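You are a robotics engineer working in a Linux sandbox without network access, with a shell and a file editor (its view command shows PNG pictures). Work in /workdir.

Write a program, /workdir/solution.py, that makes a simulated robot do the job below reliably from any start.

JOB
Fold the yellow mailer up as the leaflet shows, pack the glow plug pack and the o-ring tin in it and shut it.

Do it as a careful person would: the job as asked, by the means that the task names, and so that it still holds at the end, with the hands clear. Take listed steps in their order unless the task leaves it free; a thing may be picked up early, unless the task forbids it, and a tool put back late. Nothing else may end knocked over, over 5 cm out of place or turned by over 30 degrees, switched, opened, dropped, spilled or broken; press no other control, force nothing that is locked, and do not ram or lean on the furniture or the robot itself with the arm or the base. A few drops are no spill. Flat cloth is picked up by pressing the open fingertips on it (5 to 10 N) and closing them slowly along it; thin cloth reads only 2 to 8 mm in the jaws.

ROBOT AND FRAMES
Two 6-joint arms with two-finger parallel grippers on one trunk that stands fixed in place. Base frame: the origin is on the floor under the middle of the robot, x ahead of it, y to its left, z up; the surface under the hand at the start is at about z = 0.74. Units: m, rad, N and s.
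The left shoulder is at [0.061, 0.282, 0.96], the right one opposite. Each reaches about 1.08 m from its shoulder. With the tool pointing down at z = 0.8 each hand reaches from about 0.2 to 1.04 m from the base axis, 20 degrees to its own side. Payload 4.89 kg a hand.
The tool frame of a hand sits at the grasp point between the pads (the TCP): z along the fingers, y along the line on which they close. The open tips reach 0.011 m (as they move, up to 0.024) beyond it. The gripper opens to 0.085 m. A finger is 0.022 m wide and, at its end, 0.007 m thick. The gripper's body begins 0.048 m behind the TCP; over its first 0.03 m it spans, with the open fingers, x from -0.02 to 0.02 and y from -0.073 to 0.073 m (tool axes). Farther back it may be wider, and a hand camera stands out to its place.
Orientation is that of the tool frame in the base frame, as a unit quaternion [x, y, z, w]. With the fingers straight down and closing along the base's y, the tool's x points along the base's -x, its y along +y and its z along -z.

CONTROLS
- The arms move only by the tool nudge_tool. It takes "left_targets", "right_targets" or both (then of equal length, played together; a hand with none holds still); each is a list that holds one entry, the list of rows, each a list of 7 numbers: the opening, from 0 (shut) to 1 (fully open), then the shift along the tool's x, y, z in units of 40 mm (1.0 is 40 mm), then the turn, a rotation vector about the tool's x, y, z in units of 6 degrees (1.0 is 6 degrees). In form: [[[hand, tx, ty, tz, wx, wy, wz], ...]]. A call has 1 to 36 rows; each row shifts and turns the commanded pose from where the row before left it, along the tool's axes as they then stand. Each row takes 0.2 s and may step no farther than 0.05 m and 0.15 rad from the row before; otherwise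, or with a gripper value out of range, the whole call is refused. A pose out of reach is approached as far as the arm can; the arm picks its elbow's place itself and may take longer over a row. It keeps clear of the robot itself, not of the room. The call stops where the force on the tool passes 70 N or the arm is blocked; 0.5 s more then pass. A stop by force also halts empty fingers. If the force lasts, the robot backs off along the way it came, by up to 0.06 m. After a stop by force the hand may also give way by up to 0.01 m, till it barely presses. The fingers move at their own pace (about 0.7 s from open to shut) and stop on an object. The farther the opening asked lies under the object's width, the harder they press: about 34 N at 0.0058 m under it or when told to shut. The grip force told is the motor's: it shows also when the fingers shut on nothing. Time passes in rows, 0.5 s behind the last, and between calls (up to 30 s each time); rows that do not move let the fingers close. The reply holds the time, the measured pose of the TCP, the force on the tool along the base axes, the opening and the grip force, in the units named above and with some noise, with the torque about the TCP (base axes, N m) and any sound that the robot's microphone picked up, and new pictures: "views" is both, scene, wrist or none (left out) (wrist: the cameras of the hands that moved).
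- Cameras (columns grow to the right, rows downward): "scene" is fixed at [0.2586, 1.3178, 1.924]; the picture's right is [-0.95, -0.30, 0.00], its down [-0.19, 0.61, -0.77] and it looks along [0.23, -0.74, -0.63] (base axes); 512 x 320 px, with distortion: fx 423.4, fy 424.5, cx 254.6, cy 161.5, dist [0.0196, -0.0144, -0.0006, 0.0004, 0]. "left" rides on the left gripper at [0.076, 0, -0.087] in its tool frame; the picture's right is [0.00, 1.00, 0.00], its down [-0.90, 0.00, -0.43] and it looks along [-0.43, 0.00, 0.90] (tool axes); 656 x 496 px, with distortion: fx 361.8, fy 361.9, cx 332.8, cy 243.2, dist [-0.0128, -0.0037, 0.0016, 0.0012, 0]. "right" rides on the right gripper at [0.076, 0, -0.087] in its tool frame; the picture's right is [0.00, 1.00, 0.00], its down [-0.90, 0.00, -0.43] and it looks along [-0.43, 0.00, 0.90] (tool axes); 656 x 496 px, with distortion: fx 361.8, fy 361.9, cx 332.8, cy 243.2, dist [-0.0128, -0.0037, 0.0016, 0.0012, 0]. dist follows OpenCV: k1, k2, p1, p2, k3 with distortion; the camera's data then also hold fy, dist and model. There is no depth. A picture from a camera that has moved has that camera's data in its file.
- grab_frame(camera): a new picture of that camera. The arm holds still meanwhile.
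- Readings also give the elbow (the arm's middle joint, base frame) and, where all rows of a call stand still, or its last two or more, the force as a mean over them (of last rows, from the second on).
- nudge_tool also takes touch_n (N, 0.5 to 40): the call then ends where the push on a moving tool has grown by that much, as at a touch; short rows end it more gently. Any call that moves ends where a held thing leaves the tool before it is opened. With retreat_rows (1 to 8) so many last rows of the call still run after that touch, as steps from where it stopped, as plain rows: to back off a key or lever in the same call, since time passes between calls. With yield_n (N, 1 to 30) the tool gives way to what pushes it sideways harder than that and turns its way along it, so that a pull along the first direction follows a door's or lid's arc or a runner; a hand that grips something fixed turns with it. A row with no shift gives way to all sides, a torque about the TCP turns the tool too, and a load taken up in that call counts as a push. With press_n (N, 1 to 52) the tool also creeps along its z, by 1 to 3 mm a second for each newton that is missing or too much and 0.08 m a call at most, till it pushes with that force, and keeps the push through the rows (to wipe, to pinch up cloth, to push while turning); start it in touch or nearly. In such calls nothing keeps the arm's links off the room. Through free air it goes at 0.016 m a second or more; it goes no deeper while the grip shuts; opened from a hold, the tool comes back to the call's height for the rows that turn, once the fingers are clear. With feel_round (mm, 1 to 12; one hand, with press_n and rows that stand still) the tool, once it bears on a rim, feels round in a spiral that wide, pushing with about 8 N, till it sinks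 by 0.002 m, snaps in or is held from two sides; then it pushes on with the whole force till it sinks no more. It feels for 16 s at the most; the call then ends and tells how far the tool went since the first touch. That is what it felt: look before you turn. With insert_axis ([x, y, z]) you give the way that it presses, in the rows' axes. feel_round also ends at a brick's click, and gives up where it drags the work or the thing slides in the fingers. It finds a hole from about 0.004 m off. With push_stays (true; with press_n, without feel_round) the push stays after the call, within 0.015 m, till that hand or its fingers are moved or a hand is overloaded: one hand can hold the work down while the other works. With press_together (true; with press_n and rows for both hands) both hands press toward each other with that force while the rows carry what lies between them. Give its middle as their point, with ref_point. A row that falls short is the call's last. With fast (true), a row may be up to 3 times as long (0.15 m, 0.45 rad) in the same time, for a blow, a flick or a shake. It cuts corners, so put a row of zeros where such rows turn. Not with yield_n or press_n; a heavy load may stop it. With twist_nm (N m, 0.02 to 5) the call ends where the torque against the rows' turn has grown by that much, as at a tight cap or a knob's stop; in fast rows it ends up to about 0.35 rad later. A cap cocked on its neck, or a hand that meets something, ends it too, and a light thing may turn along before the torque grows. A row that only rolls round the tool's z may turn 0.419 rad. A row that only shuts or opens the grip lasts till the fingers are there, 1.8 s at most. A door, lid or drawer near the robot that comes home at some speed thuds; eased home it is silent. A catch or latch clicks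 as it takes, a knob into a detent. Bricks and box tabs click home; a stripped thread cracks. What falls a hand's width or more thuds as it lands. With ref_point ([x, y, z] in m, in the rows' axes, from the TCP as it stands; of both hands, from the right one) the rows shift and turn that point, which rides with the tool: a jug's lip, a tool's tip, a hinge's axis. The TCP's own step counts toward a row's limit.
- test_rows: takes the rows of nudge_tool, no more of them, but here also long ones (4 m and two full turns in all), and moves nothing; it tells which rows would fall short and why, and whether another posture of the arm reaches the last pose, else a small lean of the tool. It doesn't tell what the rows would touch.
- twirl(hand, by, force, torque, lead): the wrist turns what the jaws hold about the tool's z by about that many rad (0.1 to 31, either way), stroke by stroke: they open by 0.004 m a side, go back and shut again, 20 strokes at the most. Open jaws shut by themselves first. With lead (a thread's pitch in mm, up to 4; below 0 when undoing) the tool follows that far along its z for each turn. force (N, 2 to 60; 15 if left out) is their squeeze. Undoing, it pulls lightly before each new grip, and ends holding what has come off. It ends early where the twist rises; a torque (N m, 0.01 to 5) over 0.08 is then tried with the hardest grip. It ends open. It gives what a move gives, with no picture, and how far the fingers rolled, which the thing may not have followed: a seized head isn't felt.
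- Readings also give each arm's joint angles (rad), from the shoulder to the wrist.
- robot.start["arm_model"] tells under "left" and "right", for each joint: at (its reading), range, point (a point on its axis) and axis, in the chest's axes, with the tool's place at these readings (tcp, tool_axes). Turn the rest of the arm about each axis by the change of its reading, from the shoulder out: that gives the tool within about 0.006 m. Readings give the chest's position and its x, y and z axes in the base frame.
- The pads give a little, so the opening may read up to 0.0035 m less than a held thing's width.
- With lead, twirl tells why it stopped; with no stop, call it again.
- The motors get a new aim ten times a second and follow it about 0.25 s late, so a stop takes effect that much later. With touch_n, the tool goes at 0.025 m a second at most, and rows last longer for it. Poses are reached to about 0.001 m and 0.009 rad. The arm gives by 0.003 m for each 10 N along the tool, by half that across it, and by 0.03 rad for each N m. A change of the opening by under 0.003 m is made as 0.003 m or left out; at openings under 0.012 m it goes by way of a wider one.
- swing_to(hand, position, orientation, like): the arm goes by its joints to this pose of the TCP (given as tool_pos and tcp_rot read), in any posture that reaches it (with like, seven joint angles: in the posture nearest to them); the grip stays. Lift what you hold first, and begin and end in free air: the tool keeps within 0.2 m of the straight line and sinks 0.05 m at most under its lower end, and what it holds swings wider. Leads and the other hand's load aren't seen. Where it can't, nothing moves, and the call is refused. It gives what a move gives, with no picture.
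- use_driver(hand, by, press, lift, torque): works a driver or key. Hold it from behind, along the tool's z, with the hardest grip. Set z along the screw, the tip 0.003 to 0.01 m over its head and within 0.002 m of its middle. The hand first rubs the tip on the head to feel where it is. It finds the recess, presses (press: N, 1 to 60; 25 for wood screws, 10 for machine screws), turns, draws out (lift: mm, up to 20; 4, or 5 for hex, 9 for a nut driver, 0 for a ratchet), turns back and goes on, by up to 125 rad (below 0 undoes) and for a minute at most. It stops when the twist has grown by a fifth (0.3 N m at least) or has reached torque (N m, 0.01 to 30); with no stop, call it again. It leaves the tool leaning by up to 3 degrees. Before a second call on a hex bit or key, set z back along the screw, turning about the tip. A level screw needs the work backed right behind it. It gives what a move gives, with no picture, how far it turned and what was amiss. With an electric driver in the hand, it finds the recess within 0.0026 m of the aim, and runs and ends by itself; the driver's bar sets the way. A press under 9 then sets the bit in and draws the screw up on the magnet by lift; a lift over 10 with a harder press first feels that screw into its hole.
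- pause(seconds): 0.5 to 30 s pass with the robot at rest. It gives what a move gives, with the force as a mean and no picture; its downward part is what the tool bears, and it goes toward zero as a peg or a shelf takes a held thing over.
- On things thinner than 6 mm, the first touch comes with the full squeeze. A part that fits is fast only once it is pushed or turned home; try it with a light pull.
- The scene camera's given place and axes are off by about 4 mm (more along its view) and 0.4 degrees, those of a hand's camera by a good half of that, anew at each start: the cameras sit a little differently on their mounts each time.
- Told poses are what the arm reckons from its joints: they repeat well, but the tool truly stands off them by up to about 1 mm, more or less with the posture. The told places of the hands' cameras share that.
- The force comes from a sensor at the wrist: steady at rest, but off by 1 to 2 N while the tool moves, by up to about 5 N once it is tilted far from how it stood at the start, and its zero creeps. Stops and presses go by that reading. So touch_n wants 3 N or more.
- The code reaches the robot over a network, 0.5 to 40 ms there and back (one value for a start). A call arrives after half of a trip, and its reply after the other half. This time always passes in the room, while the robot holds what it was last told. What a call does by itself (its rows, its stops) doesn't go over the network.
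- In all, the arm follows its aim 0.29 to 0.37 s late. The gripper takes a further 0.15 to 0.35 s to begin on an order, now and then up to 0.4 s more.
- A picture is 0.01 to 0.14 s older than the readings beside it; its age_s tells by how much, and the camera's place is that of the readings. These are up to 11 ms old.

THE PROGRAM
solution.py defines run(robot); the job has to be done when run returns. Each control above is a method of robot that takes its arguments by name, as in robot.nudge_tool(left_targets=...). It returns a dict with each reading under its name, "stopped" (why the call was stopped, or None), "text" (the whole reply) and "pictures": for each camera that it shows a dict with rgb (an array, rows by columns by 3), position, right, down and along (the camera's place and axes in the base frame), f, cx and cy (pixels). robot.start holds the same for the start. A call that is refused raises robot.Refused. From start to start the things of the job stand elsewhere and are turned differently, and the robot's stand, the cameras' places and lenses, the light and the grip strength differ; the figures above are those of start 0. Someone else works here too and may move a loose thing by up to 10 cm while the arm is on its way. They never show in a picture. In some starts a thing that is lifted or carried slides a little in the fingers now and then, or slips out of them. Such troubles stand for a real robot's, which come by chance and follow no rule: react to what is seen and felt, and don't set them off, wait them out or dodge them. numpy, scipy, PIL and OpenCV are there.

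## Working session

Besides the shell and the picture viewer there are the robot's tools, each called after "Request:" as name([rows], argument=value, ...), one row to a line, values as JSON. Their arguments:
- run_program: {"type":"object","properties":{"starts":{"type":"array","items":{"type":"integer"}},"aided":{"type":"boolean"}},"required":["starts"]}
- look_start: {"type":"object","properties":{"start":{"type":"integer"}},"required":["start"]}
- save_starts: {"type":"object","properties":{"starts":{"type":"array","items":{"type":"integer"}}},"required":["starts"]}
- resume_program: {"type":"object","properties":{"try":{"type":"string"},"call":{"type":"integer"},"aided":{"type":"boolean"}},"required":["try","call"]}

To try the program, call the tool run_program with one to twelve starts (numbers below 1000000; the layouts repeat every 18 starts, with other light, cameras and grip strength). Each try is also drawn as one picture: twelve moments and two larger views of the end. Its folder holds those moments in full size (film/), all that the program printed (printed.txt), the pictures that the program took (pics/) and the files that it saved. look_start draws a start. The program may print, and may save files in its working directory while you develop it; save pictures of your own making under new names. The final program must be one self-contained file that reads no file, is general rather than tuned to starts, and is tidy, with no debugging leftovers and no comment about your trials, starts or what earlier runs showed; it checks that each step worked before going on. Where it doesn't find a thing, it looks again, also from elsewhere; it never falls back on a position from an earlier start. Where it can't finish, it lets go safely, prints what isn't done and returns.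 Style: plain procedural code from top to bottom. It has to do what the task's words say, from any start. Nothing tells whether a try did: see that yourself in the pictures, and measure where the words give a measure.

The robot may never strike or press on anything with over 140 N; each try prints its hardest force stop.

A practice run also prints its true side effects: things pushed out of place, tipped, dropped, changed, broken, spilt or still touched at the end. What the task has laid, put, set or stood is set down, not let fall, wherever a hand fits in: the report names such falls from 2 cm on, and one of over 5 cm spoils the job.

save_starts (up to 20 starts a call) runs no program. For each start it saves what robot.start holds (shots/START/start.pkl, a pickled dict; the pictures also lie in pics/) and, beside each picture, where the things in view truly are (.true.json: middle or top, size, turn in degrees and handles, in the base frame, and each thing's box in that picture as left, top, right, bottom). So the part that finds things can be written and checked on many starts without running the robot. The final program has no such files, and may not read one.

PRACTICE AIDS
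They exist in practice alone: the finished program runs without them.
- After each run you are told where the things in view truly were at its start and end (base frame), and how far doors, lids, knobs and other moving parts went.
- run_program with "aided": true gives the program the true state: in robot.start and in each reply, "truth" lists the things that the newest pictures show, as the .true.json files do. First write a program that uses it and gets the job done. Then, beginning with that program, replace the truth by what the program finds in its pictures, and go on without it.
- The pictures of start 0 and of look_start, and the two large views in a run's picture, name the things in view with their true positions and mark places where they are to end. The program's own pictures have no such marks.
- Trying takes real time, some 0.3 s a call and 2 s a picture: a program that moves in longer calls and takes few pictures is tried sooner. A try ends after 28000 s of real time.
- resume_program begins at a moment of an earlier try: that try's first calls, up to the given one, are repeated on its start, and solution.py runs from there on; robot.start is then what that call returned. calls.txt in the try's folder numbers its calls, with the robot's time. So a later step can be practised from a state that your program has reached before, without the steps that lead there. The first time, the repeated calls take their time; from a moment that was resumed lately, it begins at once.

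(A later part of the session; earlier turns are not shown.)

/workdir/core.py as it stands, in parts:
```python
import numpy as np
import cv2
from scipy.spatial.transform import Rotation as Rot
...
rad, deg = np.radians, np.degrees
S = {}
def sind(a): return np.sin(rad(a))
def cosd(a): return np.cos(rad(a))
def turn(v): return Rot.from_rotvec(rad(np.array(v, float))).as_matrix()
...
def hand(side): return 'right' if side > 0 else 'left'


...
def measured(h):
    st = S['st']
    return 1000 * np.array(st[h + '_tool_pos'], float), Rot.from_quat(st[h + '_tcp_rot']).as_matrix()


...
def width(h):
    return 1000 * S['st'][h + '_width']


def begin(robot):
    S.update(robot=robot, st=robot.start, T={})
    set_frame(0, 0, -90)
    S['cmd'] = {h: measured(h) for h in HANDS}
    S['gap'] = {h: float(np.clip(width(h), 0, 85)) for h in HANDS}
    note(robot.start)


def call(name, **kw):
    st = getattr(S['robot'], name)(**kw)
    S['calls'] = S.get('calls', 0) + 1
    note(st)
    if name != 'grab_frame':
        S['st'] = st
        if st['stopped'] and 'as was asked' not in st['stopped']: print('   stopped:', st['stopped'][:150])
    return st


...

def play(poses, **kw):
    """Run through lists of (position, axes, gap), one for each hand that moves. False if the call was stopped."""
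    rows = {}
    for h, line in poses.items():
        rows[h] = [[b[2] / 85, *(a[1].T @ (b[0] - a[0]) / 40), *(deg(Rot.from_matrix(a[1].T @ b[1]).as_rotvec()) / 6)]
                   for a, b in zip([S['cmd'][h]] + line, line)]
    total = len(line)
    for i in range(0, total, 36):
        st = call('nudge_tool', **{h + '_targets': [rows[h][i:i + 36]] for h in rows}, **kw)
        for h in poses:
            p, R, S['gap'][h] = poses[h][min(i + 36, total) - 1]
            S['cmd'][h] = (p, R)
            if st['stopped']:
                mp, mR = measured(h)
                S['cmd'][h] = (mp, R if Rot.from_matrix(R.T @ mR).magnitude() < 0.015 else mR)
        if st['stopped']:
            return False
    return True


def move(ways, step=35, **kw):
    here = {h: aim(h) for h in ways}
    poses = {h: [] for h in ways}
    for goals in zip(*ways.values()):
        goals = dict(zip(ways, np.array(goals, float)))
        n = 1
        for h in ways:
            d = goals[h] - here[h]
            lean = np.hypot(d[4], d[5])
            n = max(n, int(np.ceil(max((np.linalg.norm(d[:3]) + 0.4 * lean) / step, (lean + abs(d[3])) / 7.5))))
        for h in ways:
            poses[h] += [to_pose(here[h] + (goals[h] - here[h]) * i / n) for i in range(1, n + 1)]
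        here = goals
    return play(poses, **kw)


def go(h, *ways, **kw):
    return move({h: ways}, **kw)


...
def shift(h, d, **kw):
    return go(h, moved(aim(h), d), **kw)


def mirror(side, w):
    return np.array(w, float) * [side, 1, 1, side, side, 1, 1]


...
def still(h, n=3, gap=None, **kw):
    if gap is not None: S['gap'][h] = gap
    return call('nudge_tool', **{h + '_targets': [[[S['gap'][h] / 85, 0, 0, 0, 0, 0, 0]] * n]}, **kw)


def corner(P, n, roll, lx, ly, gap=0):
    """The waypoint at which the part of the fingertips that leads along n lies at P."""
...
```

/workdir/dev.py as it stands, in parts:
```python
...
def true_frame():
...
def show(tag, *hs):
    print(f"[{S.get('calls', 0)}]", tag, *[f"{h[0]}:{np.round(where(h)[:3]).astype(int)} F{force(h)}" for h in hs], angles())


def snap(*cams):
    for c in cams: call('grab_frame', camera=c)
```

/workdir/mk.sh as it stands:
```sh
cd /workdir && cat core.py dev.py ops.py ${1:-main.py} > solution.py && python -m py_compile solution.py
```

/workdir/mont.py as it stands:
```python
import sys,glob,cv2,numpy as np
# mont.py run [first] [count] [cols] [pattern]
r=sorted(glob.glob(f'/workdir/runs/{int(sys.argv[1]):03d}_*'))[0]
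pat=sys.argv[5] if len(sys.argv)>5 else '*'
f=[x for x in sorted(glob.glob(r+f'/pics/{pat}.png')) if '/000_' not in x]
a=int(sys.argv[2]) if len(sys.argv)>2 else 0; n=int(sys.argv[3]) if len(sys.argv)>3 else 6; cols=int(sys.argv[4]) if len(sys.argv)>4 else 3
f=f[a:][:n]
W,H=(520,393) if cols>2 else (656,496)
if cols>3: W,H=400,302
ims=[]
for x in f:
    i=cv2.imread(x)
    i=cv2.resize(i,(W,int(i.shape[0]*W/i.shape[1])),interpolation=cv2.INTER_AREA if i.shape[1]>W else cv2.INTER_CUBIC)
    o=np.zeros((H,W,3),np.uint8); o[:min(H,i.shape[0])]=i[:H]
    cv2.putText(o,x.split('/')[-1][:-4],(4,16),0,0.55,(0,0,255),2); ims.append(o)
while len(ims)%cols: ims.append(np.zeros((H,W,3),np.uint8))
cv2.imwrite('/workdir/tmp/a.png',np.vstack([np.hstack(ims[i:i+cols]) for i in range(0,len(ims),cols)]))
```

Request:
run_program(starts=[16], aided=true)

```text
start 16: the program ran to its end; ended at 197 s after 84 calls; force stops 0; side effects: none; picture: runs/019_start16/film.png
truly, at the start (base frame, m): yellow mailer middle [0.612, 0.0, 0.741], turned -89.0 degrees; glow plug pack middle [0.701, 0.25, 0.748], turned -83.0 degrees; yellow mailer inside top [0.616, 0.0, 0.743], turned -89.0 degrees; o-ring tin middle [0.539, -0.286, 0.748], turned -61.0 degrees; yellow mailer left inner wall middle [0.608, 0.178, 0.741], turned to -0.0 degrees (shut 90.0, open 0.0); yellow mailer left wall top middle [0.609, 0.146, 0.741], turned to -0.0 degrees (shut 90.0, open 0.0); yellow mailer left front ear middle [0.531, 0.101, 0.741], turned to -0.0 degrees (shut 90.0, open 0.0); yellow mailer right inner wall middle [0.616, -0.178, 0.741], turned to -0.0 degrees (shut 90.0, open 0.0); yellow mailer left outer wall middle [0.61, 0.113, 0.741], turned to -0.0 degrees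 (shut 90.0, open 0.0); yellow mailer right wall top middle [0.616, -0.146, 0.741], turned to -0.0 degrees (shut 90.0, open 0.0); yellow mailer right back ear middle [0.694, -0.101, 0.741], turned to 0.0 degrees (shut 90.0, open 0.0); yellow mailer right outer wall middle [0.615, -0.113, 0.741], turned to -0.0 degrees (shut 90.0, open 0.0); yellow mailer left back ear middle [0.69, 0.104, 0.741], turned to 0.0 degrees (shut 90.0, open 0.0); yellow mailer front wall middle [0.532, -0.002, 0.741], turned to 0.0 degrees (shut 90.0, open 0.0); yellow mailer right lid wing middle [0.775, -0.09, 0.741], turned to 0.0 degrees (shut 90.0, open 0.0); yellow mailer right front ear middle [0.535, -0.104, 0.741], turned to -0.0 degrees (shut 90.0, open 0.0)
truly, at the end (base frame, m): yellow mailer middle [0.513, 0.001, 0.741], turned -86.0 degrees; glow plug pack middle [0.701, 0.25, 0.748], turned -83.0 degrees; yellow mailer inside top [0.517, 0.001, 0.743], turned -86.0 degrees; o-ring tin middle [0.539, -0.286, 0.748], turned -61.0 degrees; yellow mailer left inner wall middle [0.501, 0.178, 0.742], turned to -0.0 degrees (shut 90.0, open 0.0); yellow mailer right front ear middle [0.485, -0.083, 0.772], turned to 86.0 degrees (shut 90.0, open 0.0); yellow mailer left wall top middle [0.503, 0.146, 0.742], turned to 0.1 degrees (shut 90.0, open 0.0); yellow mailer front wall middle [0.458, -0.003, 0.77], turned to 82.7 degrees (shut 90.0, open 0.0); yellow mailer left outer wall middle [0.506, 0.113, 0.742], turned to 0.1 degrees (shut 90.0, open 0.0); yellow mailer right back ear middle [0.556, -0.08, 0.775], turned to 81.6 degrees (shut 90.0, open 0.0); yellow mailer left front ear middle [0.475, 0.08, 0.772], turned to 85.8 degrees (shut 90.0, open 0.0); yellow mailer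 right lid wing middle [0.602, -0.087, 0.846], turned to 0.0 degrees (shut 90.0, open 0.0); yellow mailer right outer wall middle [0.52, -0.112, 0.742], turned to 0.2 degrees (shut 90.0, open 0.0); yellow mailer left back ear middle [0.546, 0.086, 0.775], turned to 81.0 degrees (shut 90.0, open 0.0); yellow mailer left lid wing middle [0.591, 0.099, 0.846], turned to 0.0 degrees (shut 90.0, open 0.0); yellow mailer right wall top middle [0.522, -0.145, 0.742], turned to 0.1 degrees (shut 90.0, open 0.0)
truly, parts that move: yellow mailer left inner wall turns from 90 (shut) to 0 (open) degrees: -0 at the start, -0 to -0 on the way, -0 at the end; yellow mailer left wall top turns from 90 (shut) to 0 (open) degrees: -0 at the start, -0 to 0.1 on the way, 0.1 at the end; yellow mailer left front ear turns from 90 (shut) to 0 (open) degrees: -0 at the start, -8.7 to 147.8 on the way, 85.8 at the end; yellow mailer right inner wall turns from 90 (shut) to 0 (open) degrees: -0 at the start, -0 to -0 on the way, -0 at the end; yellow mailer left outer wall turns from 90 (shut) to 0 (open) degrees: -0 at the start, -0 to 0.2 on the way, 0.1 at the end; yellow mailer right wall top turns from 90 (shut) to 0 (open) degrees: -0 at the start, -0 to 0.1 on the way, 0.1 at the end; yellow mailer right back ear turns from 90 (shut) to 0 (open) degrees: 0 at the start, -3.4 to 142 on the way, 81.6 at the end; yellow mailer right outer wall turns from 90 (shut) to 0 (open) degrees: -0 at the start, -0 to 0.2 on the way, 0.2 at the end
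[10] rocked l:[-30 -94 -13] F[ 0.1 -0.1  1.8] fw=-2 |d[-0. -8.] -0 t27
[23] crease 142.0 7.0 r:[ 3 20 37] F[0.4 4.2 5.8] bw=136 lbe=-3 lid=-6 rbe=-3 |d[-1. -1.] 1 t0
[26] back r:[218 131 119] F[ 0.2 -0.  -0.3] bw=78 |d[-1. -1.] 1 t0
[40] crease 147.0 6.2 r:[ 18 -22  33] F[ 0.2 -4.   4.5] bw=78 fw=139 lfe=-9 rfe=-9 |d[0.1 4. ] 2 t0
[45] front bw=77 fw=82 |d[0.1 3. ] 3 t0
[50] gripped 2.9 l:[-42 -52  23] F[ 0.8 -0.1  5.1] bw=75 fw=90 |d[-1.   0.1] 0 t0
[53] ear r:[51 20 22] F[-0.4 -0.7 -0.4] bw=73 fw=90 rbe=141 |d[0. 0.] 0 t0
[55]   rest bw=72 fw=90 rbe=82 |d[0. 0.] 0 t0
[58] ear r:[ 51 -19  21] F[-0.3  1.  -1.2] bw=72 fw=90 rbe=82 rfe=148 |d[0. 0.] -1 t0
[60]   rest bw=72 fw=90 rbe=82 rfe=86 |d[0. 0.] 0 t0
[70] gripped 2.9 r:[ 41 -51  22] F[ 0.6 -1.   4.2] bw=72 fw=90 rbe=82 rfe=86 |d[ 1.  -0.1] 1 t0
[73] ear l:[-52  19  22] F[-2.5  1.  -0.3] bw=74 fw=90 lbe=140 rbe=82 rfe=86 |d[0. 0.] -1 t0
[75]   rest bw=73 fw=90 lbe=81 rbe=82 rfe=86 lid~=-2 |d[0. 0.] 0 t0
[78] ear l:[-53 -20  22] F[-2.7  2.3 -0.3] bw=73 fw=90 lbe=81 lfe=147 rbe=82 rfe=86 lid~=-2 |d[0. 0.] 0 t0
[80]   rest bw=73 fw=90 lbe=81 lfe=86 rbe=82 rfe=86 |d[0. 0.] 0 t0
```

```bash
cd /workdir && python mont.py 19 0 6 3
```

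```text
(no output)
```

View /workdir/tmp/a.png

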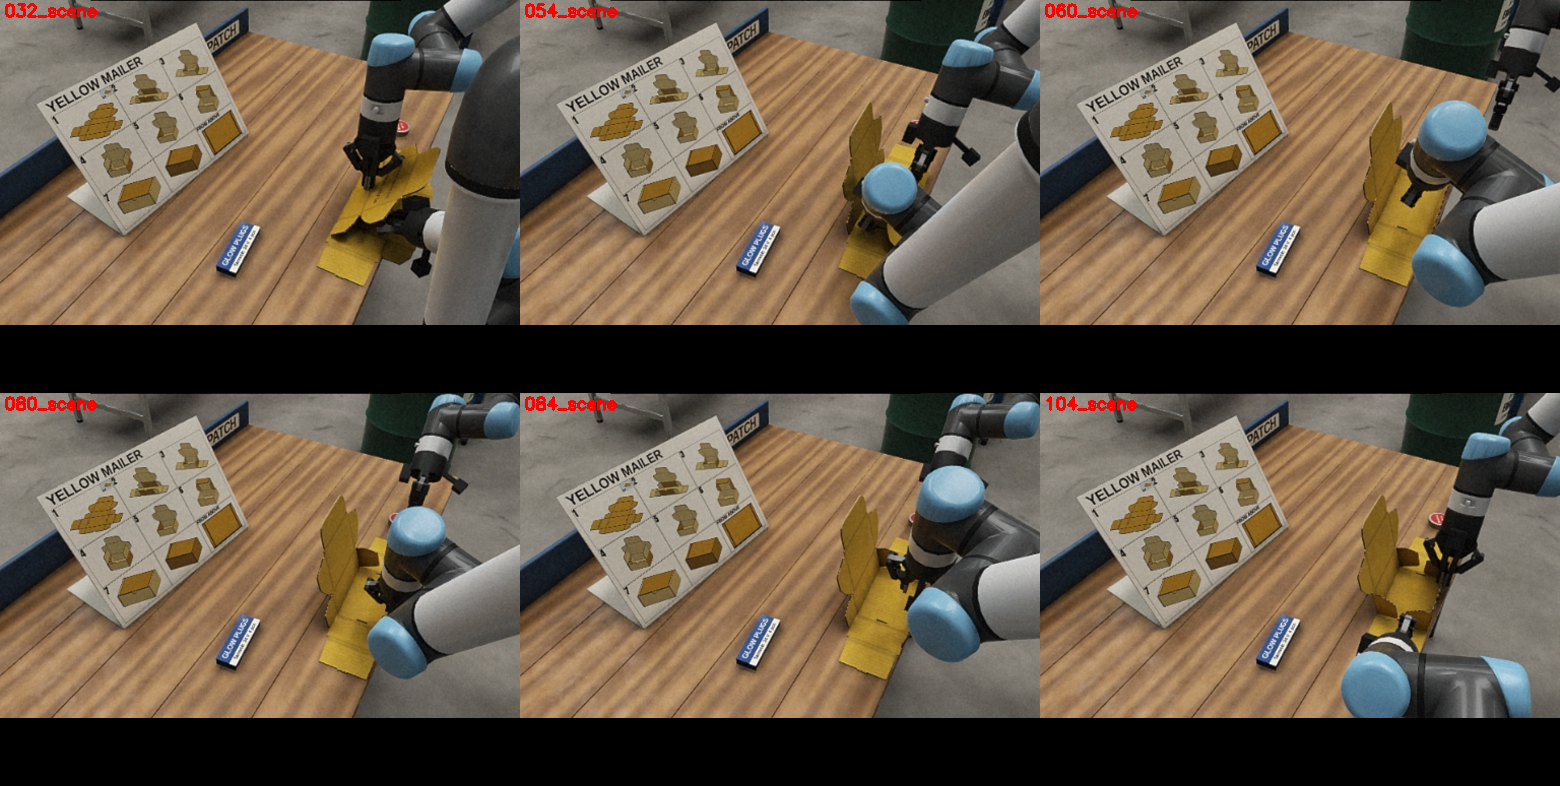

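```bash
cd /workdir && cat >> ops.py <<'E'


def rock(h, side, angle):
    """Tip the box about its far bottom edge."""
    p, R = S['cmd'][h]
    pivot = S['org'] + S['axes'] @ [-side * 83, 0, 0]
    turns = [turn(S['axes'][:, 1] * -side * angle * t) for t in np.linspace(0.2, 1, 5)]
    play({h: [(pivot + T @ (p - pivot), T @ R, S['gap'][h]) for T in turns]})


def side_wall(side):
    h, other = hand(side), hand(-side)
    go(h, mirror(side, [240, 0, 80, 0, 45, 0, 0]), mirror(side, [240, 0, 11, 0, 45, 0, 0]))
    rock(other, side, 8)
    show('rocked', other)
    go(h, mirror(side, [195, 0, 11, 0, 45, 0, 0]), step=10)
    rock(other, side, -8)
    show('under', h)
    def up(a):
        n = np.array([-sind(a), 0, cosd(a)])
        return mirror(side, corner(np.array([83.3 + 105 * cosd(a), 0, 1.4 + 105 * sind(a)]) - 1.4 * n, n, 0, np.interp(a, [20, 90], [45, 15]), 0))
    go(h, *[up(a) for a in range(15, 91, 5)], step=12)
    show('up', h, other)
    def over(t):
        n = np.array([-cosd(t), 0, -sind(t)])
        P = np.array([83.3 - 6.9 * sind(t / 2), 0, 60.4 + 6.9 * cosd(t / 2)]) + 38 * np.array([-sind(t), 0, cosd(t)]) - 1.4 * n
        return mirror(side, corner(P, n, 0, np.interp(t, [0, 60], [15, 0]), 0, np.interp(t, [20, 70], [0, 55])))
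    go(h, *[over(t) for t in range(10, 81, 10)], step=5)
    show('over', h, other); snap('scene', h)
    jaws = lambda inner, outer, z: mirror(side, [(inner + outer) / 2, 0, z, 0, 0, 0, outer - inner])
    go(h, jaws(46, 101, 64), jaws(46, 101, 50), jaws(46, 87, 45), step=4)
    show('down', h, other)
    go(h, jaws(48, 86, 20), jaws(58, 85.5, 18), step=4)
    show('in', h, other); snap('scene', h)
    for inner in (64, 70, 74, 77):
        go(h, *[jaws(inner, 85, 18)] * 3, step=2)
        show(f'pinch {width(h):.1f} {S["st"].get("sound")}', h)
    print(S['st'].keys())
    snap('scene', h)
    go(h, *[jaws(60, 100, 18)] * 4, jaws(60, 100, 100))
    show('free')
E
cat > t1.py <<'E'


def run(robot):
    begin(robot); snap('scene'); true_frame()
    S['gap'].update(left=0, right=0)
    p, R = S['cmd']['right']; S['cmd']['right'] = (p - [0,0,1.5], R)
    side_wall(-1)
    snap('scene')
E
sh mk.sh t1.py
```

```text
(no output)
```

Request:
resume_program(try="019_start16", call=80, aided=true)

```text
start 16: the program ran to its end; ended at 220 s after 21 calls; force stops 0; side effects: spares mailer front is still touched; picture: runs/020_start16/film.png
truly, at the start (base frame, m): yellow mailer middle [0.612, 0.0, 0.741], turned -89.0 degrees; glow plug pack middle [0.701, 0.25, 0.748], turned -83.0 degrees; yellow mailer inside top [0.616, 0.0, 0.743], turned -89.0 degrees; o-ring tin middle [0.539, -0.286, 0.748], turned -61.0 degrees; yellow mailer left inner wall middle [0.608, 0.178, 0.741], turned to -0.0 degrees (shut 90.0, open 0.0); yellow mailer left wall top middle [0.609, 0.146, 0.741], turned to -0.0 degrees (shut 90.0, open 0.0); yellow mailer left front ear middle [0.531, 0.101, 0.741], turned to -0.0 degrees (shut 90.0, open 0.0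); yellow mailer right inner wall middle [0.616, -0.178, 0.741], turned to -0.0 degrees (shut 90.0, open 0.0); yellow mailer left outer wall middle [0.61, 0.113, 0.741], turned to -0.0 degrees (shut 90.0, open 0.0); yellow mailer right wall top middle [0.616, -0.146, 0.741], turned to -0.0 degrees (shut 90.0, open 0.0); yellow mailer right back ear middle [0.694, -0.101, 0.741], turned to 0.0 degrees (shut 90.0, open 0.0); yellow mailer right outer wall middle [0.615, -0.113, 0.741], turned to -0.0 degrees (shut 90.0, open 0.0); yellow mailer left back ear middle [0.69, 0.104, 0.741], turned to 0.0 degrees (shut 90.0, open 0.0); yellow mailer front wall middle [0.532, -0.002, 0.741], turned to 0.0 degrees (shut 90.0, open 0.0); yellow mailer right lid wing middle [0.775, -0.09, 0.741], turned to 0.0 degrees (shut 90.0, open 0.0); yellow mailer right front ear middle [0.535, -0.104, 0.741], turned to -0.0 degrees (shut 90.0, open 0.0)
truly, at the end (base frame, m): yellow mailer middle [0.514, 0.002, 0.742], turned -86.0 degrees; glow plug pack middle [0.701, 0.25, 0.748], turned -83.0 degrees; yellow mailer inside top [0.518, 0.002, 0.743], turned -86.0 degrees; yellow mailer right front ear middle [0.489, -0.081, 0.77], turned to 86.0 degrees (shut 90.0, open 0.0); yellow mailer front wall middle [0.462, -0.002, 0.771], turned to 89.7 degrees (shut 90.0, open 0.0); yellow mailer left inner wall middle [0.508, 0.096, 0.806], turned to 69.6 degrees (shut 90.0, open 0.0); yellow mailer left wall top middle [0.506, 0.122, 0.791], turned to 34.1 degrees (shut 90.0, open 0.0); yellow mailer left lid wing middle [0.589, 0.1, 0.846], turned to 0.0 degrees (shut 90.0, open 0.0); yellow mailer right outer wall middle [0.521, -0.111, 0.742], turned to 0.8 degrees (shut 90.0, open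 0.0); yellow mailer left back ear middle [0.546, 0.087, 0.775], turned to 81.0 degrees (shut 90.0, open 0.0); yellow mailer left front ear middle [0.479, 0.081, 0.77], turned to 86.1 degrees (shut 90.0, open 0.0); yellow mailer right back ear middle [0.556, -0.079, 0.775], turned to 81.6 degrees (shut 90.0, open 0.0); yellow mailer left outer wall middle [0.507, 0.103, 0.765], turned to 51.2 degrees (shut 90.0, open 0.0); yellow mailer lid middle [0.595, 0.007, 0.846], turned to -0.3 degrees (shut 90.0, open 0.0); yellow mailer back wall middle [0.573, 0.005, 0.77], turned to 74.0 degrees (shut 90.0, open 0.0); yellow mailer tuck flap middle [0.616, 0.008, 0.919], turned to 1.2 degrees (shut 90.0, open 0.0)
truly, parts that move: yellow mailer left inner wall turns from 90 (shut) to 0 (open) degrees: -0 at the start, -0 to 123.2 on the way, 69.6 at the end; yellow mailer left wall top turns from 90 (shut) to 0 (open) degrees: -0 at the start, -0 to 65.4 on the way, 34.1 at the end; yellow mailer left front ear turns from 90 (shut) to 0 (open) degrees: -0 at the start, -8.7 to 147.8 on the way, 86.1 at the end; yellow mailer right inner wall turns from 90 (shut) to 0 (open) degrees: -0 at the start, -0 to -0 on the way, -0 at the end; yellow mailer left outer wall turns from 90 (shut) to 0 (open) degrees: -0 at the start, -0 to 90.4 on the way, 51.2 at the end; yellow mailer right wall top turns from 90 (shut) to 0 (open) degrees: -0 at the start, -0 to 0.1 on the way, 0.1 at the end; yellow mailer right back ear turns from 90 (shut) to 0 (open) degrees: 0 at the start, -3.4 to 142 on the way, 81.6 at the end; yellow mailer right outer wall turns from 90 (shut) to 0 (open) degrees: -0 at the start, -0 to 8.1 on the way, 0.8 at the end
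[3] rocked r:[ 43 -51  28] F[0.9 0.  5. ] bw=73 fw=90 lfe=86 rbe=82 rfe=86 row=8 lid~=-5 |d[0. 0.] 0 t8
[5] under l:[-194   -1   11] F[-0.5  1.3 -0.7] bw=73 fw=90 lbe=81 lfe=86 liw=4 low=12 lwt=5 rbe=82 rfe=86 |d[-1.9  1.1] 0 t1
[6] up l:[-94   0  98] F[-1.6  0.1  0.3] r:[ 39 -50  22] F[-0.2  0.3  3.9] bw=73 fw=90 lbe=87 lfe=89 liw=6 low=84 lwt=7 rbe=82 rfe=86 |d[0.1 1. ] -1 t0
[7] over l:[-75   0  74] F[-1.1 -0.2  2.2] r:[ 39 -50  22] F[ 0.3 -0.   3. ] bw=73 fw=90 lbe=95 lfe=90 liw=15 low=90 lwt=61 rbe=82 rfe=86 |d[0.1 1. ] -1 t0
[10] down l:[-66   0  46] F[-1.   0.1  2.6] r:[ 39 -50  22] F[-0.1 -0.2  3.9] bw=73 fw=90 lbe=92 lfe=89 liw=55 low=88 lwt=65 rbe=82 rfe=86 |d[0.1 1. ] -1 t0
[11] in l:[-72   0  19] F[ 0.9 -0.6  3.4] r:[ 39 -50  22] F[-0.2 -0.2  3.1] bw=73 fw=90 lbe=89 lfe=89 liw=103 low=89 lwt=52 rbe=82 rfe=86 |d[-0.9  1.1] -1 t0
[14] pinch 24.5 None l:[-74   0  19] F[2.1 1.8 2.2] bw=73 fw=90 lbe=89 lfe=89 liw=110 low=89 lwt=50 rbe=82 rfe=86 |d[-1.   0.1] 0 t0
[15] pinch 20.2 None l:[-76  -1  19] F[ 4.1 -0.4  2.9] bw=73 fw=90 lbe=89 lfe=90 liw=115 low=90 lwt=50 rbe=82 rfe=86 |d[-0.9  1.1] 0 t0
[16] pinch 14.8 None l:[-79  -1  19] F[3.8 0.6 2.7] bw=74 fw=90 lbe=90 lfe=90 liw=122 low=90 lwt=49 rbe=82 rfe=86 |d[-0.9  1.1] 0 t0
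[17] pinch 13.0 None l:[-80  -1  18] F[ 3.8 -0.6  2.2] bw=74 fw=90 lbe=90 lfe=90 liw=123 low=90 lwt=51 rbe=82 rfe=86 |d[-1.   0.1] 0 t0
dict_keys(['stopped', 'text', 'clock', 'left_tool_pos', 'left_tcp_rot', 'left_contact_force', 'left_mean force', 'left_wrist_torque', 'left_width', 'left_gripper_force', 'left_joint angles', 'left_elbow', 'right_tool_pos', 'right_tcp_rot', 'right_contact_force', 'right_mean force', 'right_wrist_torque', 'right_width', 'right_gripper_force', 'right_joint angles', 'right_elbow', "left joints allow a turn about the tool's z of", 'chest position', 'chest axes', 'truth', 'pictures'])
[20] free fw=90 lbe=81 lfe=86 liw=70 low=51 lwt=34 rbe=82 rfe=86 bw~=76 |d[-0.9  1.1] 0 t0
```

```bash
cd /workdir && python mont.py 20 1 6 3 && ls runs/020_start16/pics
```

```text
105_scene.json
105_scene.png
113_scene.json
113_scene.png
114_left.json
114_left.png
117_scene.json
117_scene.png
118_left.json
118_left.png
123_scene.json
123_scene.png
124_left.json
124_left.png
126_scene.json
126_scene.png
```

View /workdir/tmp/a.png

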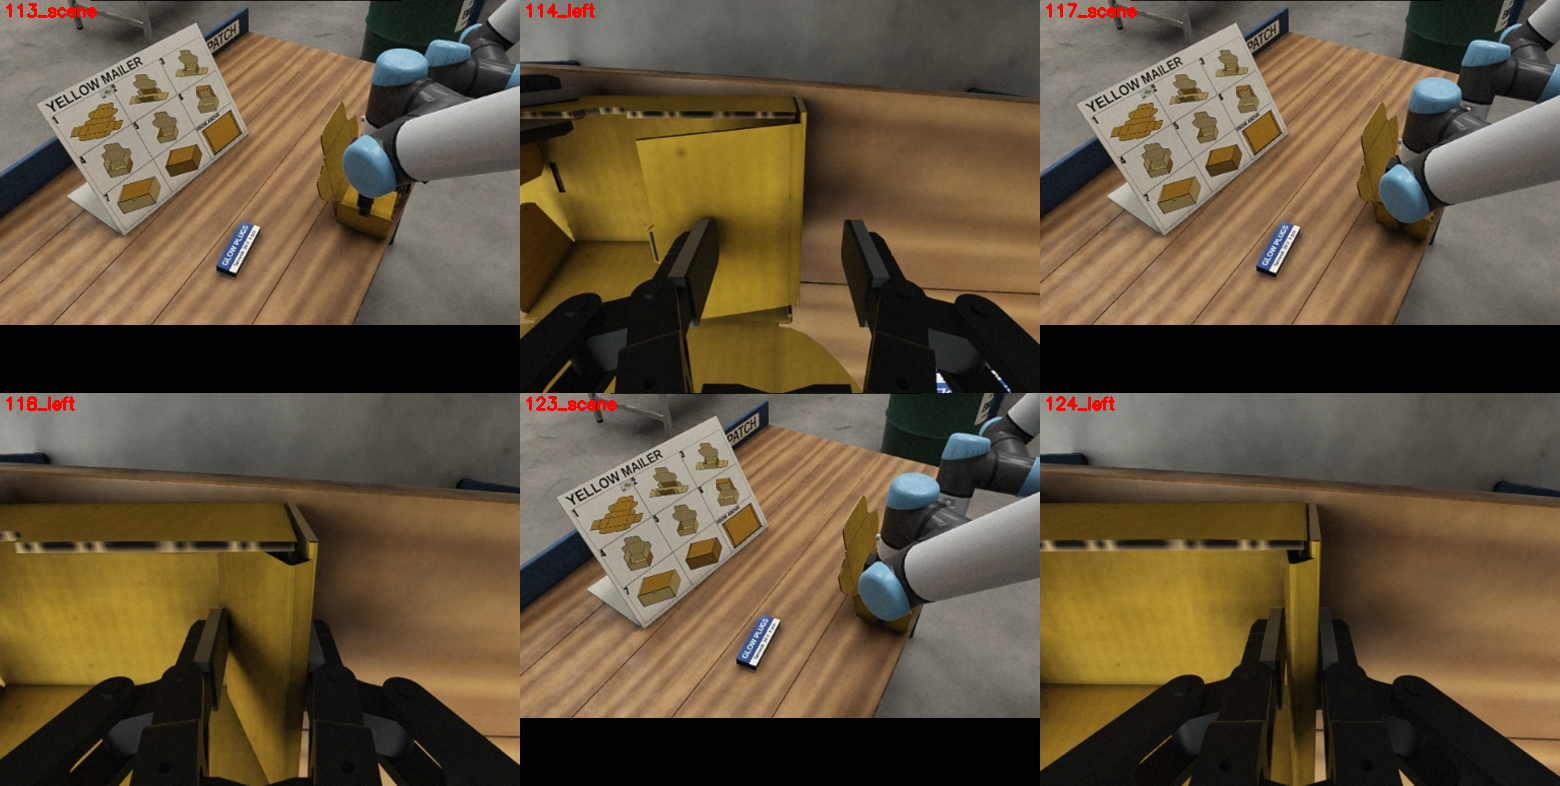

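```bash
cd /workdir && python - <<'E'
s=open('ops.py').read()
s=s.replace("def rock(h, side, angle):",'''def at_back_ear(side, a, up, gap, x=81):
    inboard = 24 + 0.36 * up
    return mirror(side, [-x, 51.4 - inboard * sind(a) + (16 + up) * cosd(a), 1.4 + inboard * cosd(a) + (16 + up) * sind(a), 0, 0, 70 - a, gap])


def grip_back_ear(side, a):
    h = hand(-side)
    go(h, at_back_ear(side, a, 90, 34, 83), at_back_ear(side, a, 0, 34, 83))
    go(h, at_back_ear(side, a, 0, 0, 80), step=1)
    still(h)
    go(h, *[at_back_ear(side, b, 0, 0, 80) for b in np.linspace(a, 90, 5)])
    shift(h, (0, 0, -5), step=2)
    show(f'gripped {width(h):.1f}', h)


def rock(h, side, angle):''')
s=s.replace("""show(f'pinch {width(h):.1f} {S["st"].get("sound")}', h)
    print(S['st'].keys())
""","""show(f'pinch {width(h):.1f}', h)
    go(h, jaws(77, 85, 13), step=1)
    show(f'pull {width(h):.1f}', h)
""")
open('ops.py','w').write(s)
s=open('core.py').read()
s=s.replace("        S['st'] = st\n","        S['st'] = st\n        heard(st)\n")
open('core.py','w').write(s)
open('dev.py','a').write('''

def heard(st):
    for k in st:
        if 'sound' in k or 'hear' in k: print('   ', k, st[k])
    for line in st['text'].split('\\n'):
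        if 'click' in line or 'thud' in line or 'crack' in line: print('    text:', line[:150])
''')
E
cat > t1.py <<'E'


def run(robot):
    begin(robot); snap('scene'); true_frame()
    S['gap'].update(left=0, right=45)
    go('right', [90, -40, 120, 0, 0, -5, 34])
    grip_back_ear(-1, 73)
    side_wall(-1)
    snap('scene')
E
sh mk.sh t1.py
```

```text
(no output)
```

Request:
resume_program(try="019_start16", call=84, aided=true)

```text
start 16: the program ran to its end; ended at 237 s after 28 calls; force stops 0; side effects: spares mailer right back ear is still touched; picture: runs/021_start16/film.png
truly, at the start (base frame, m): yellow mailer middle [0.612, 0.0, 0.741], turned -89.0 degrees; glow plug pack middle [0.701, 0.25, 0.748], turned -83.0 degrees; yellow mailer inside top [0.616, 0.0, 0.743], turned -89.0 degrees; o-ring tin middle [0.539, -0.286, 0.748], turned -61.0 degrees; yellow mailer left inner wall middle [0.608, 0.178, 0.741], turned to -0.0 degrees (shut 90.0, open 0.0); yellow mailer left wall top middle [0.609, 0.146, 0.741], turned to -0.0 degrees (shut 90.0, open 0.0); yellow mailer left front ear middle [0.531, 0.101, 0.741], turned to -0.0 degrees (shut 90.0, open 0.0); yellow mailer right inner wall middle [0.616, -0.178, 0.741], turned to -0.0 degrees (shut 90.0, open 0.0); yellow mailer left outer wall middle [0.61, 0.113, 0.741], turned to -0.0 degrees (shut 90.0, open 0.0); yellow mailer right wall top middle [0.616, -0.146, 0.741], turned to -0.0 degrees (shut 90.0, open 0.0); yellow mailer right back ear middle [0.694, -0.101, 0.741], turned to 0.0 degrees (shut 90.0, open 0.0); yellow mailer right outer wall middle [0.615, -0.113, 0.741], turned to -0.0 degrees (shut 90.0, open 0.0); yellow mailer left back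 ear middle [0.69, 0.104, 0.741], turned to 0.0 degrees (shut 90.0, open 0.0); yellow mailer front wall middle [0.532, -0.002, 0.741], turned to 0.0 degrees (shut 90.0, open 0.0); yellow mailer right lid wing middle [0.775, -0.09, 0.741], turned to 0.0 degrees (shut 90.0, open 0.0); yellow mailer right front ear middle [0.535, -0.104, 0.741], turned to -0.0 degrees (shut 90.0, open 0.0)
truly, at the end (base frame, m): yellow mailer middle [0.516, 0.002, 0.742], turned -87.0 degrees; glow plug pack middle [0.701, 0.25, 0.748], turned -83.0 degrees; yellow mailer inside top [0.52, 0.002, 0.743], turned -87.0 degrees; yellow mailer right back ear middle [0.548, -0.077, 0.769], turned to 89.3 degrees (shut 90.0, open 0.0); yellow mailer right front ear middle [0.487, -0.081, 0.772], turned to 85.9 degrees (shut 90.0, open 0.0); yellow mailer right outer wall middle [0.521, -0.111, 0.742], turned to 0.7 degrees (shut 90.0, open 0.0); yellow mailer left inner wall middle [0.512, 0.097, 0.811], turned to 36.1 degrees (shut 90.0, open 0.0); yellow mailer left lid wing middle [0.56, 0.097, 0.851], turned to 0.0 degrees (shut 90.0, open 0.0); yellow mailer right wall top middle [0.523, -0.144, 0.742], turned to 0.1 degrees (shut 90.0, open 0.0); yellow mailer right lid wing middle [0.568, -0.09, 0.851], turned to 0.0 degrees (shut 90.0, open 0.0); yellow mailer left wall top middle [0.511, 0.121, 0.791], turned to 55.5 degrees (shut 90.0, open 0.0); yellow mailer back wall middle [0.567, 0.004, 0.771], turned to 91.3 degrees (shut 90.0, open 0.0); yellow mailer left front ear middle [0.48, 0.082, 0.772], turned to 85.8 degrees (shut 90.0, open 0.0); yellow mailer lid middle [0.564, 0.004, 0.85], turned to 1.1 degrees (shut 90.0, open 0.0); yellow mailer left outer wall middle [0.512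, 0.103, 0.765], turned to 51.3 degrees (shut 90.0, open 0.0); yellow mailer right inner wall middle [0.524, -0.176, 0.743], turned to -0.0 degrees (shut 90.0, open 0.0)
truly, parts that move: yellow mailer left inner wall turns from 90 (shut) to 0 (open) degrees: -0 at the start, -0 to 66.5 on the way, 36.1 at the end; yellow mailer left wall top turns from 90 (shut) to 0 (open) degrees: -0 at the start, -0 to 94.8 on the way, 55.5 at the end; yellow mailer left front ear turns from 90 (shut) to 0 (open) degrees: -0 at the start, -0 to 92.1 on the way, 85.8 at the end; yellow mailer right inner wall turns from 90 (shut) to 0 (open) degrees: -0 at the start, -0 to -0 on the way, -0 at the end; yellow mailer left outer wall turns from 90 (shut) to 0 (open) degrees: -0 at the start, -0 to 90.4 on the way, 51.3 at the end; yellow mailer right wall top turns from 90 (shut) to 0 (open) degrees: -0 at the start, -0 to 0.1 on the way, 0.1 at the end; yellow mailer right back ear turns from 90 (shut) to 0 (open) degrees: 0 at the start, 0 to 89.7 on the way, 89.3 at the end; yellow mailer right outer wall turns from 90 (shut) to 0 (open) degrees: -0 at the start, -0 to 7.7 on the way, 0.7 at the end
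[7] gripped 2.9 r:[80 27 18] F[ 1.1 -3.7  9.5] bw=90 fw=82 rbe=88 rfe=86 |d[-1.9  2.1] -2 t0
[9] rocked r:[82 27 18] F[ 0.8 -3.4 10.1] bw=90 fw=82 rbe=88 rfe=86 row=8 |d[-1.8  3.1] -2 t8
[11] under l:[-195    0   12] F[-2.5  1.2 -0.4] bw=91 fw=82 liw=6 low=12 lwt=6 rbe=88 rfe=86 |d[-2.7  4.2] -2 t0
[12] up l:[-95   0  98] F[-1.7  0.3  0.2] r:[79 28 17] F[-0.8 -0.9  9.4] bw=91 lbe=89 lfe=88 liw=6 low=86 lwt=7 rbe=88 rfe=86 |d[-2.7  4.2] -3 t0
[13] over l:[-76   2  77] F[-8.4  0.2  6.8] r:[80 29 17] F[ 3.7 -0.3  8.2] bw=91 lbe=90 lfe=90 liw=12 low=90 lwt=60 rbe=90 rfe=86 |d[-0.8  3.1] -1 t1
[16] down l:[-70   4  54] F[-21.    0.6  18.2] r:[82 29 17] F[ 9.3 -0.6  8.6] bw=91 fw=83 lfe=90 liw=19 low=89 lwt=88 rbe=89 rfe=86 |d[1.3 4.9] -2 t1
[17] in l:[-70   8  44] F[-15.3  -1.9  55.8] r:[83 29 17] F[10.2  1.8  7.7] bw=91 fw=84 lfe=89 liw=37 low=89 lwt=92 lid=4 rbe=89 rfe=86 |d[1.3 4.9] -3 t0
[20] pinch 21.6 l:[-73   8  44] F[-10.9  -4.1  55.1] bw=91 fw=84 lfe=92 liw=48 low=90 lwt=93 lid=5 rbe=89 rfe=86 |d[1.3 4.9] -3 t0
[21] pinch 17.3 l:[-75   8  44] F[-3.7 -2.6 53.5] bw=91 fw=85 lfe=92 liw=60 low=90 lwt=94 lid=5 rbe=89 rfe=86 |d[1.3 4.9] -3 t0
[22] pinch 15.1 l:[-76   8  44] F[-2.6 -3.2 54.3] bw=91 fw=85 lfe=91 liw=66 low=90 lwt=94 lid=5 rbe=89 rfe=86 |d[1.3 4.9] -3 t0
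[23] pinch 14.8 l:[-76   8  44] F[ 1.  -4.8 54.1] bw=91 fw=85 lfe=89 liw=66 low=90 lwt=95 lid=5 rbe=89 rfe=86 |d[1.3 4.9] -3 t0
[24] pull 14.8 l:[-76   8  44] F[-0.5 -8.2 67.2] bw=91 fw=85 lfe=89 liw=66 low=90 lwt=95 lid=5 rbe=89 rfe=86 |d[1.3 4.9] -3 t0
[27] free bw=91 fw=83 lfe=86 liw=36 low=51 lwt=56 rbe=89 rfe=86 |d[-0.8  3.1] -1 t0
```

```bash
cd /workdir && python - <<'E'
s=open('ops.py').read()
s=s.replace("np.interp(a, [20, 90], [45, 15]), 0))","np.interp(a, [20, 90], [45, 15]), np.interp(a, [20, 60], [0, -13])))")
s=s.replace("np.interp(t, [0, 60], [15, 0]), 0, np.interp","np.interp(t, [0, 60], [15, 0]), -13, np.interp")
s=s.replace("[(inner + outer) / 2, 0, z, 0, 0, 0, outer - inner]","[(inner + outer) / 2, 3, z, 0, 0, -13, outer - inner]")
s=s.replace("np.linspace(a, 90, 5)","np.linspace(a, 88, 5)")
open('ops.py','w').write(s)
E
sh mk.sh t1.py
```

```text
(no output)
```

Request:
resume_program(try="019_start16", call=84, aided=true)

```text
start 16: the program ran to its end; ended at 240 s after 28 calls; force stops 0; side effects: spares mailer right back ear is still touched; picture: runs/022_start16/film.png
truly, at the start (base frame, m): yellow mailer middle [0.612, 0.0, 0.741], turned -89.0 degrees; glow plug pack middle [0.701, 0.25, 0.748], turned -83.0 degrees; yellow mailer inside top [0.616, 0.0, 0.743], turned -89.0 degrees; o-ring tin middle [0.539, -0.286, 0.748], turned -61.0 degrees; yellow mailer left inner wall middle [0.608, 0.178, 0.741], turned to -0.0 degrees (shut 90.0, open 0.0); yellow mailer left wall top middle [0.609, 0.146, 0.741], turned to -0.0 degrees (shut 90.0, open 0.0); yellow mailer left front ear middle [0.531, 0.101, 0.741], turned to -0.0 degrees (shut 90.0, open 0.0); yellow mailer right inner wall middle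 [0.616, -0.178, 0.741], turned to -0.0 degrees (shut 90.0, open 0.0); yellow mailer left outer wall middle [0.61, 0.113, 0.741], turned to -0.0 degrees (shut 90.0, open 0.0); yellow mailer right wall top middle [0.616, -0.146, 0.741], turned to -0.0 degrees (shut 90.0, open 0.0); yellow mailer right back ear middle [0.694, -0.101, 0.741], turned to 0.0 degrees (shut 90.0, open 0.0); yellow mailer right outer wall middle [0.615, -0.113, 0.741], turned to -0.0 degrees (shut 90.0, open 0.0); yellow mailer left back ear middle [0.69, 0.104, 0.741], turned to 0.0 degrees (shut 90.0, open 0.0); yellow mailer front wall middle [0.532, -0.002, 0.741], turned to 0.0 degrees (shut 90.0, open 0.0); yellow mailer right lid wing middle [0.775, -0.09, 0.741], turned to 0.0 degrees (shut 90.0, open 0.0); yellow mailer right front ear middle [0.535, -0.104, 0.741], turned to -0.0 degrees (shut 90.0, open 0.0)
truly, at the end (base frame, m): yellow mailer middle [0.516, 0.003, 0.742], turned -88.0 degrees; glow plug pack middle [0.701, 0.25, 0.748], turned -83.0 degrees; yellow mailer inside top [0.52, 0.003, 0.743], turned -88.0 degrees; yellow mailer right back ear middle [0.548, -0.076, 0.77], turned to 88.7 degrees (shut 90.0, open 0.0); yellow mailer right front ear middle [0.486, -0.079, 0.772], turned to 86.0 degrees (shut 90.0, open 0.0); yellow mailer right outer wall middle [0.52, -0.11, 0.742], turned to 0.9 degrees (shut 90.0, open 0.0); yellow mailer left wall top middle [0.513, 0.083, 0.801], turned to 76.9 degrees (shut 90.0, open 0.0); yellow mailer left lid wing middle [0.567, 0.099, 0.851], turned to 0.0 degrees (shut 90.0, open 0.0); yellow mailer right wall top middle [0.521, -0.142, 0.742], turned to 0.1 degrees (shut 90.0, open 0.0); yellow mailer right lid wing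 middle [0.573, -0.088, 0.851], turned to 0.0 degrees (shut 90.0, open 0.0); yellow mailer back wall middle [0.568, 0.005, 0.771], turned to 88.7 degrees (shut 90.0, open 0.0); yellow mailer left inner wall middle [0.513, 0.08, 0.773], turned to 102.2 degrees (shut 90.0, open 0.0); yellow mailer left outer wall middle [0.513, 0.087, 0.771], turned to 89.6 degrees (shut 90.0, open 0.0); yellow mailer left front ear middle [0.48, 0.082, 0.772], turned to 89.4 degrees (shut 90.0, open 0.0); yellow mailer lid middle [0.57, 0.005, 0.85], turned to -0.4 degrees (shut 90.0, open 0.0); yellow mailer right inner wall middle [0.522, -0.174, 0.743], turned to -0.0 degrees (shut 90.0, open 0.0)
truly, parts that move: yellow mailer left inner wall turns from 90 (shut) to 0 (open) degrees: -0 at the start, -0 to 103.6 on the way, 102.2 at the end; yellow mailer left wall top turns from 90 (shut) to 0 (open) degrees: -0 at the start, -0 to 90.7 on the way, 76.9 at the end; yellow mailer left front ear turns from 90 (shut) to 0 (open) degrees: -0 at the start, -0 to 90 on the way, 89.4 at the end; yellow mailer right inner wall turns from 90 (shut) to 0 (open) degrees: -0 at the start, -0 to -0 on the way, -0 at the end; yellow mailer left outer wall turns from 90 (shut) to 0 (open) degrees: -0 at the start, -0 to 90.4 on the way, 89.6 at the end; yellow mailer right wall top turns from 90 (shut) to 0 (open) degrees: -0 at the start, -0 to 0.1 on the way, 0.1 at the end; yellow mailer right back ear turns from 90 (shut) to 0 (open) degrees: 0 at the start, 0 to 90.5 on the way, 88.7 at the end; yellow mailer right outer wall turns from 90 (shut) to 0 (open) degrees: -0 at the start, -0 to 7.5 on the way, 0.9 at the end
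[7] gripped 2.9 r:[80 28 19] F[ 1.8 -2.8  9.4] bw=88 fw=82 rbe=89 rfe=86 |d[-1.9  1.1] -1 t0
[9] rocked r:[81 28 19] F[ 0.4 -3.   9.8] bw=88 fw=82 rbe=89 rfe=86 row=7 |d[-0.9  2.1] -2 t7
[11] under l:[-195    0   11] F[-2.5  1.2 -0.6] bw=88 fw=82 liw=5 low=11 lwt=6 rbe=89 rfe=86 |d[-1.9  2.1] -2 t0
[12] up l:[-95   8 101] F[-1.   0.3 -0.2] r:[79 29 18] F[ 0.6 -0.3  9.6] bw=88 lbe=89 lfe=88 liw=6 low=85 lwt=7 rbe=89 rfe=86 lid~=-2 |d[-1.9  2.1] -2 t0
[13] over l:[-75  11  77] F[ 0.1 -0.   1.7] r:[79 29 18] F[ 0.5 -0.4  9. ] bw=89 lbe=90 lfe=90 liw=12 low=90 lwt=63 rbe=90 rfe=86 |d[-1.   0.1] 0 t0
[16] down l:[-66   3  46] F[ 0.3 -0.2  1.9] r:[79 29 18] F[ 0.3 -0.4  8.4] bw=89 fw=83 lfe=90 liw=31 low=90 lwt=88 rbe=90 rfe=86 |d[-1.   0.1] 0 t0
[17] in l:[-72   3  18] F[-2.2 -0.3 -0.5] r:[79 29 18] F[ 0.8 -0.4  8.6] bw=89 fw=84 lfe=90 liw=68 low=90 lwt=91 rbe=90 rfe=86 |d[-0.9  1.1] 0 t0
[20] pinch 22.3 l:[-75   3  18] F[-0.7  0.5 -0.2] bw=89 fw=84 lfe=89 liw=75 low=89 lwt=89 rbe=90 rfe=86 |d[-0.9  1.1] 0 t0
[21] pinch 15.8 l:[-78   3  18] F[-0.1  0.6 -0.3] bw=89 fw=83 lfe=89 liw=97 low=89 lwt=75 rbe=90 rfe=86 |d[-0.9  1.1] 0 t0
   stopped: stopped in row 3 (left hand): the held thing left the tool; the commanded pose is now the measured one
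[22] pinch 11.2 l:[-80   3  18] F[-1.1 -0.4  0.3] bw=89 fw=83 lfe=89 liw=103 low=90 lwt=76 rbe=90 rfe=86 |d[0.1 1. ] 0 t0
[23] pinch 9.7 l:[-81   3  18] F[-0.  -0.3 -0.1] bw=89 fw=83 lfe=90 liw=104 low=90 lwt=77 rbe=90 rfe=86 |d[-0.9  1.1] 0 t0
[24] pull 9.7 l:[-81   3  18] F[-1.6 -2.1 12.1] bw=89 fw=83 lfe=90 liw=104 low=90 lwt=77 rbe=90 rfe=86 |d[-0.9  1.1] -1 t0
[27] free bw=89 fw=83 lfe=89 liw=102 low=90 lwt=77 rbe=89 rfe=86 |d[-1.8  3.1] -2 t0
```

```bash
cd /workdir && python - <<'E'
s=open('core.py').read()
i=s.index('def play'); j=s.index('def move(')
s=s[:i]+'''def play(poses, **kw):
    """Run through lists of (position, axes, gap), one for each hand that moves. False if something stopped it."""
    done, total = 0, len(next(iter(poses.values())))
    while done < total:
        part = {h: line[done:done + 36] for h, line in poses.items()}
        rows = {h + '_targets': [[[b[2] / 85, *(a[1].T @ (b[0] - a[0]) / 40), *(deg(Rot.from_matrix(a[1].T @ b[1]).as_rotvec()) / 6)]
                                  for a, b in zip([S['cmd'][h]] + line, line)]] for h, line in part.items()}
        why = call('nudge_tool', **rows, **kw)['stopped']
        row = re.search(r'row (\\d+)', why or '')
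        count = min(int(row[1]) if row else 36, total - done)
        for h, line in part.items():
            p, R, S['gap'][h] = line[count - 1]
            S['cmd'][h] = (p, R)
            if why:
                mp, mR = measured(h)
                S['cmd'][h] = (mp, R if Rot.from_matrix(R.T @ mR).magnitude() < 0.015 else mR)
        if why and 'left the tool' not in why:
            return False
        done += max(count - 1, 1) if why else count
    return True


'''+s[j:]
s=s.replace("import numpy as np\n","import re\n\nimport numpy as np\n",1)
open('core.py','w').write(s)
E
cat > t1.py <<'E'


def run(robot):
    begin(robot); snap('scene'); true_frame()
    S['gap'].update(left=15, right=0)
    jaws = lambda inner, outer, z: mirror(-1, [(inner + outer) / 2, 3, z, 0, 0, -13, outer - inner])
    for inner in (74, 77):
        go('left', *[jaws(inner, 85, 18)] * 4, step=2)
        print(S['st']['text'][:130].replace('\n', '/'), '...', S['st']['text'][-260:].replace('\n', '/'))
    go('left', *[jaws(60, 100, 18)] * 4, jaws(60, 100, 80), jaws(80, 80, 80), jaws(80, 80, 80), jaws(80, 80, 80))
    show('free')
    for z in (66, 64, 62, 60, 58):
        go('left', jaws(80, 80, z), jaws(80, 80, z)); show(f'z{z}', 'left')
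    go('left', jaws(80, 80, 100)); show('up')
E
sh mk.sh t1.py
```

```text
(no output)
```

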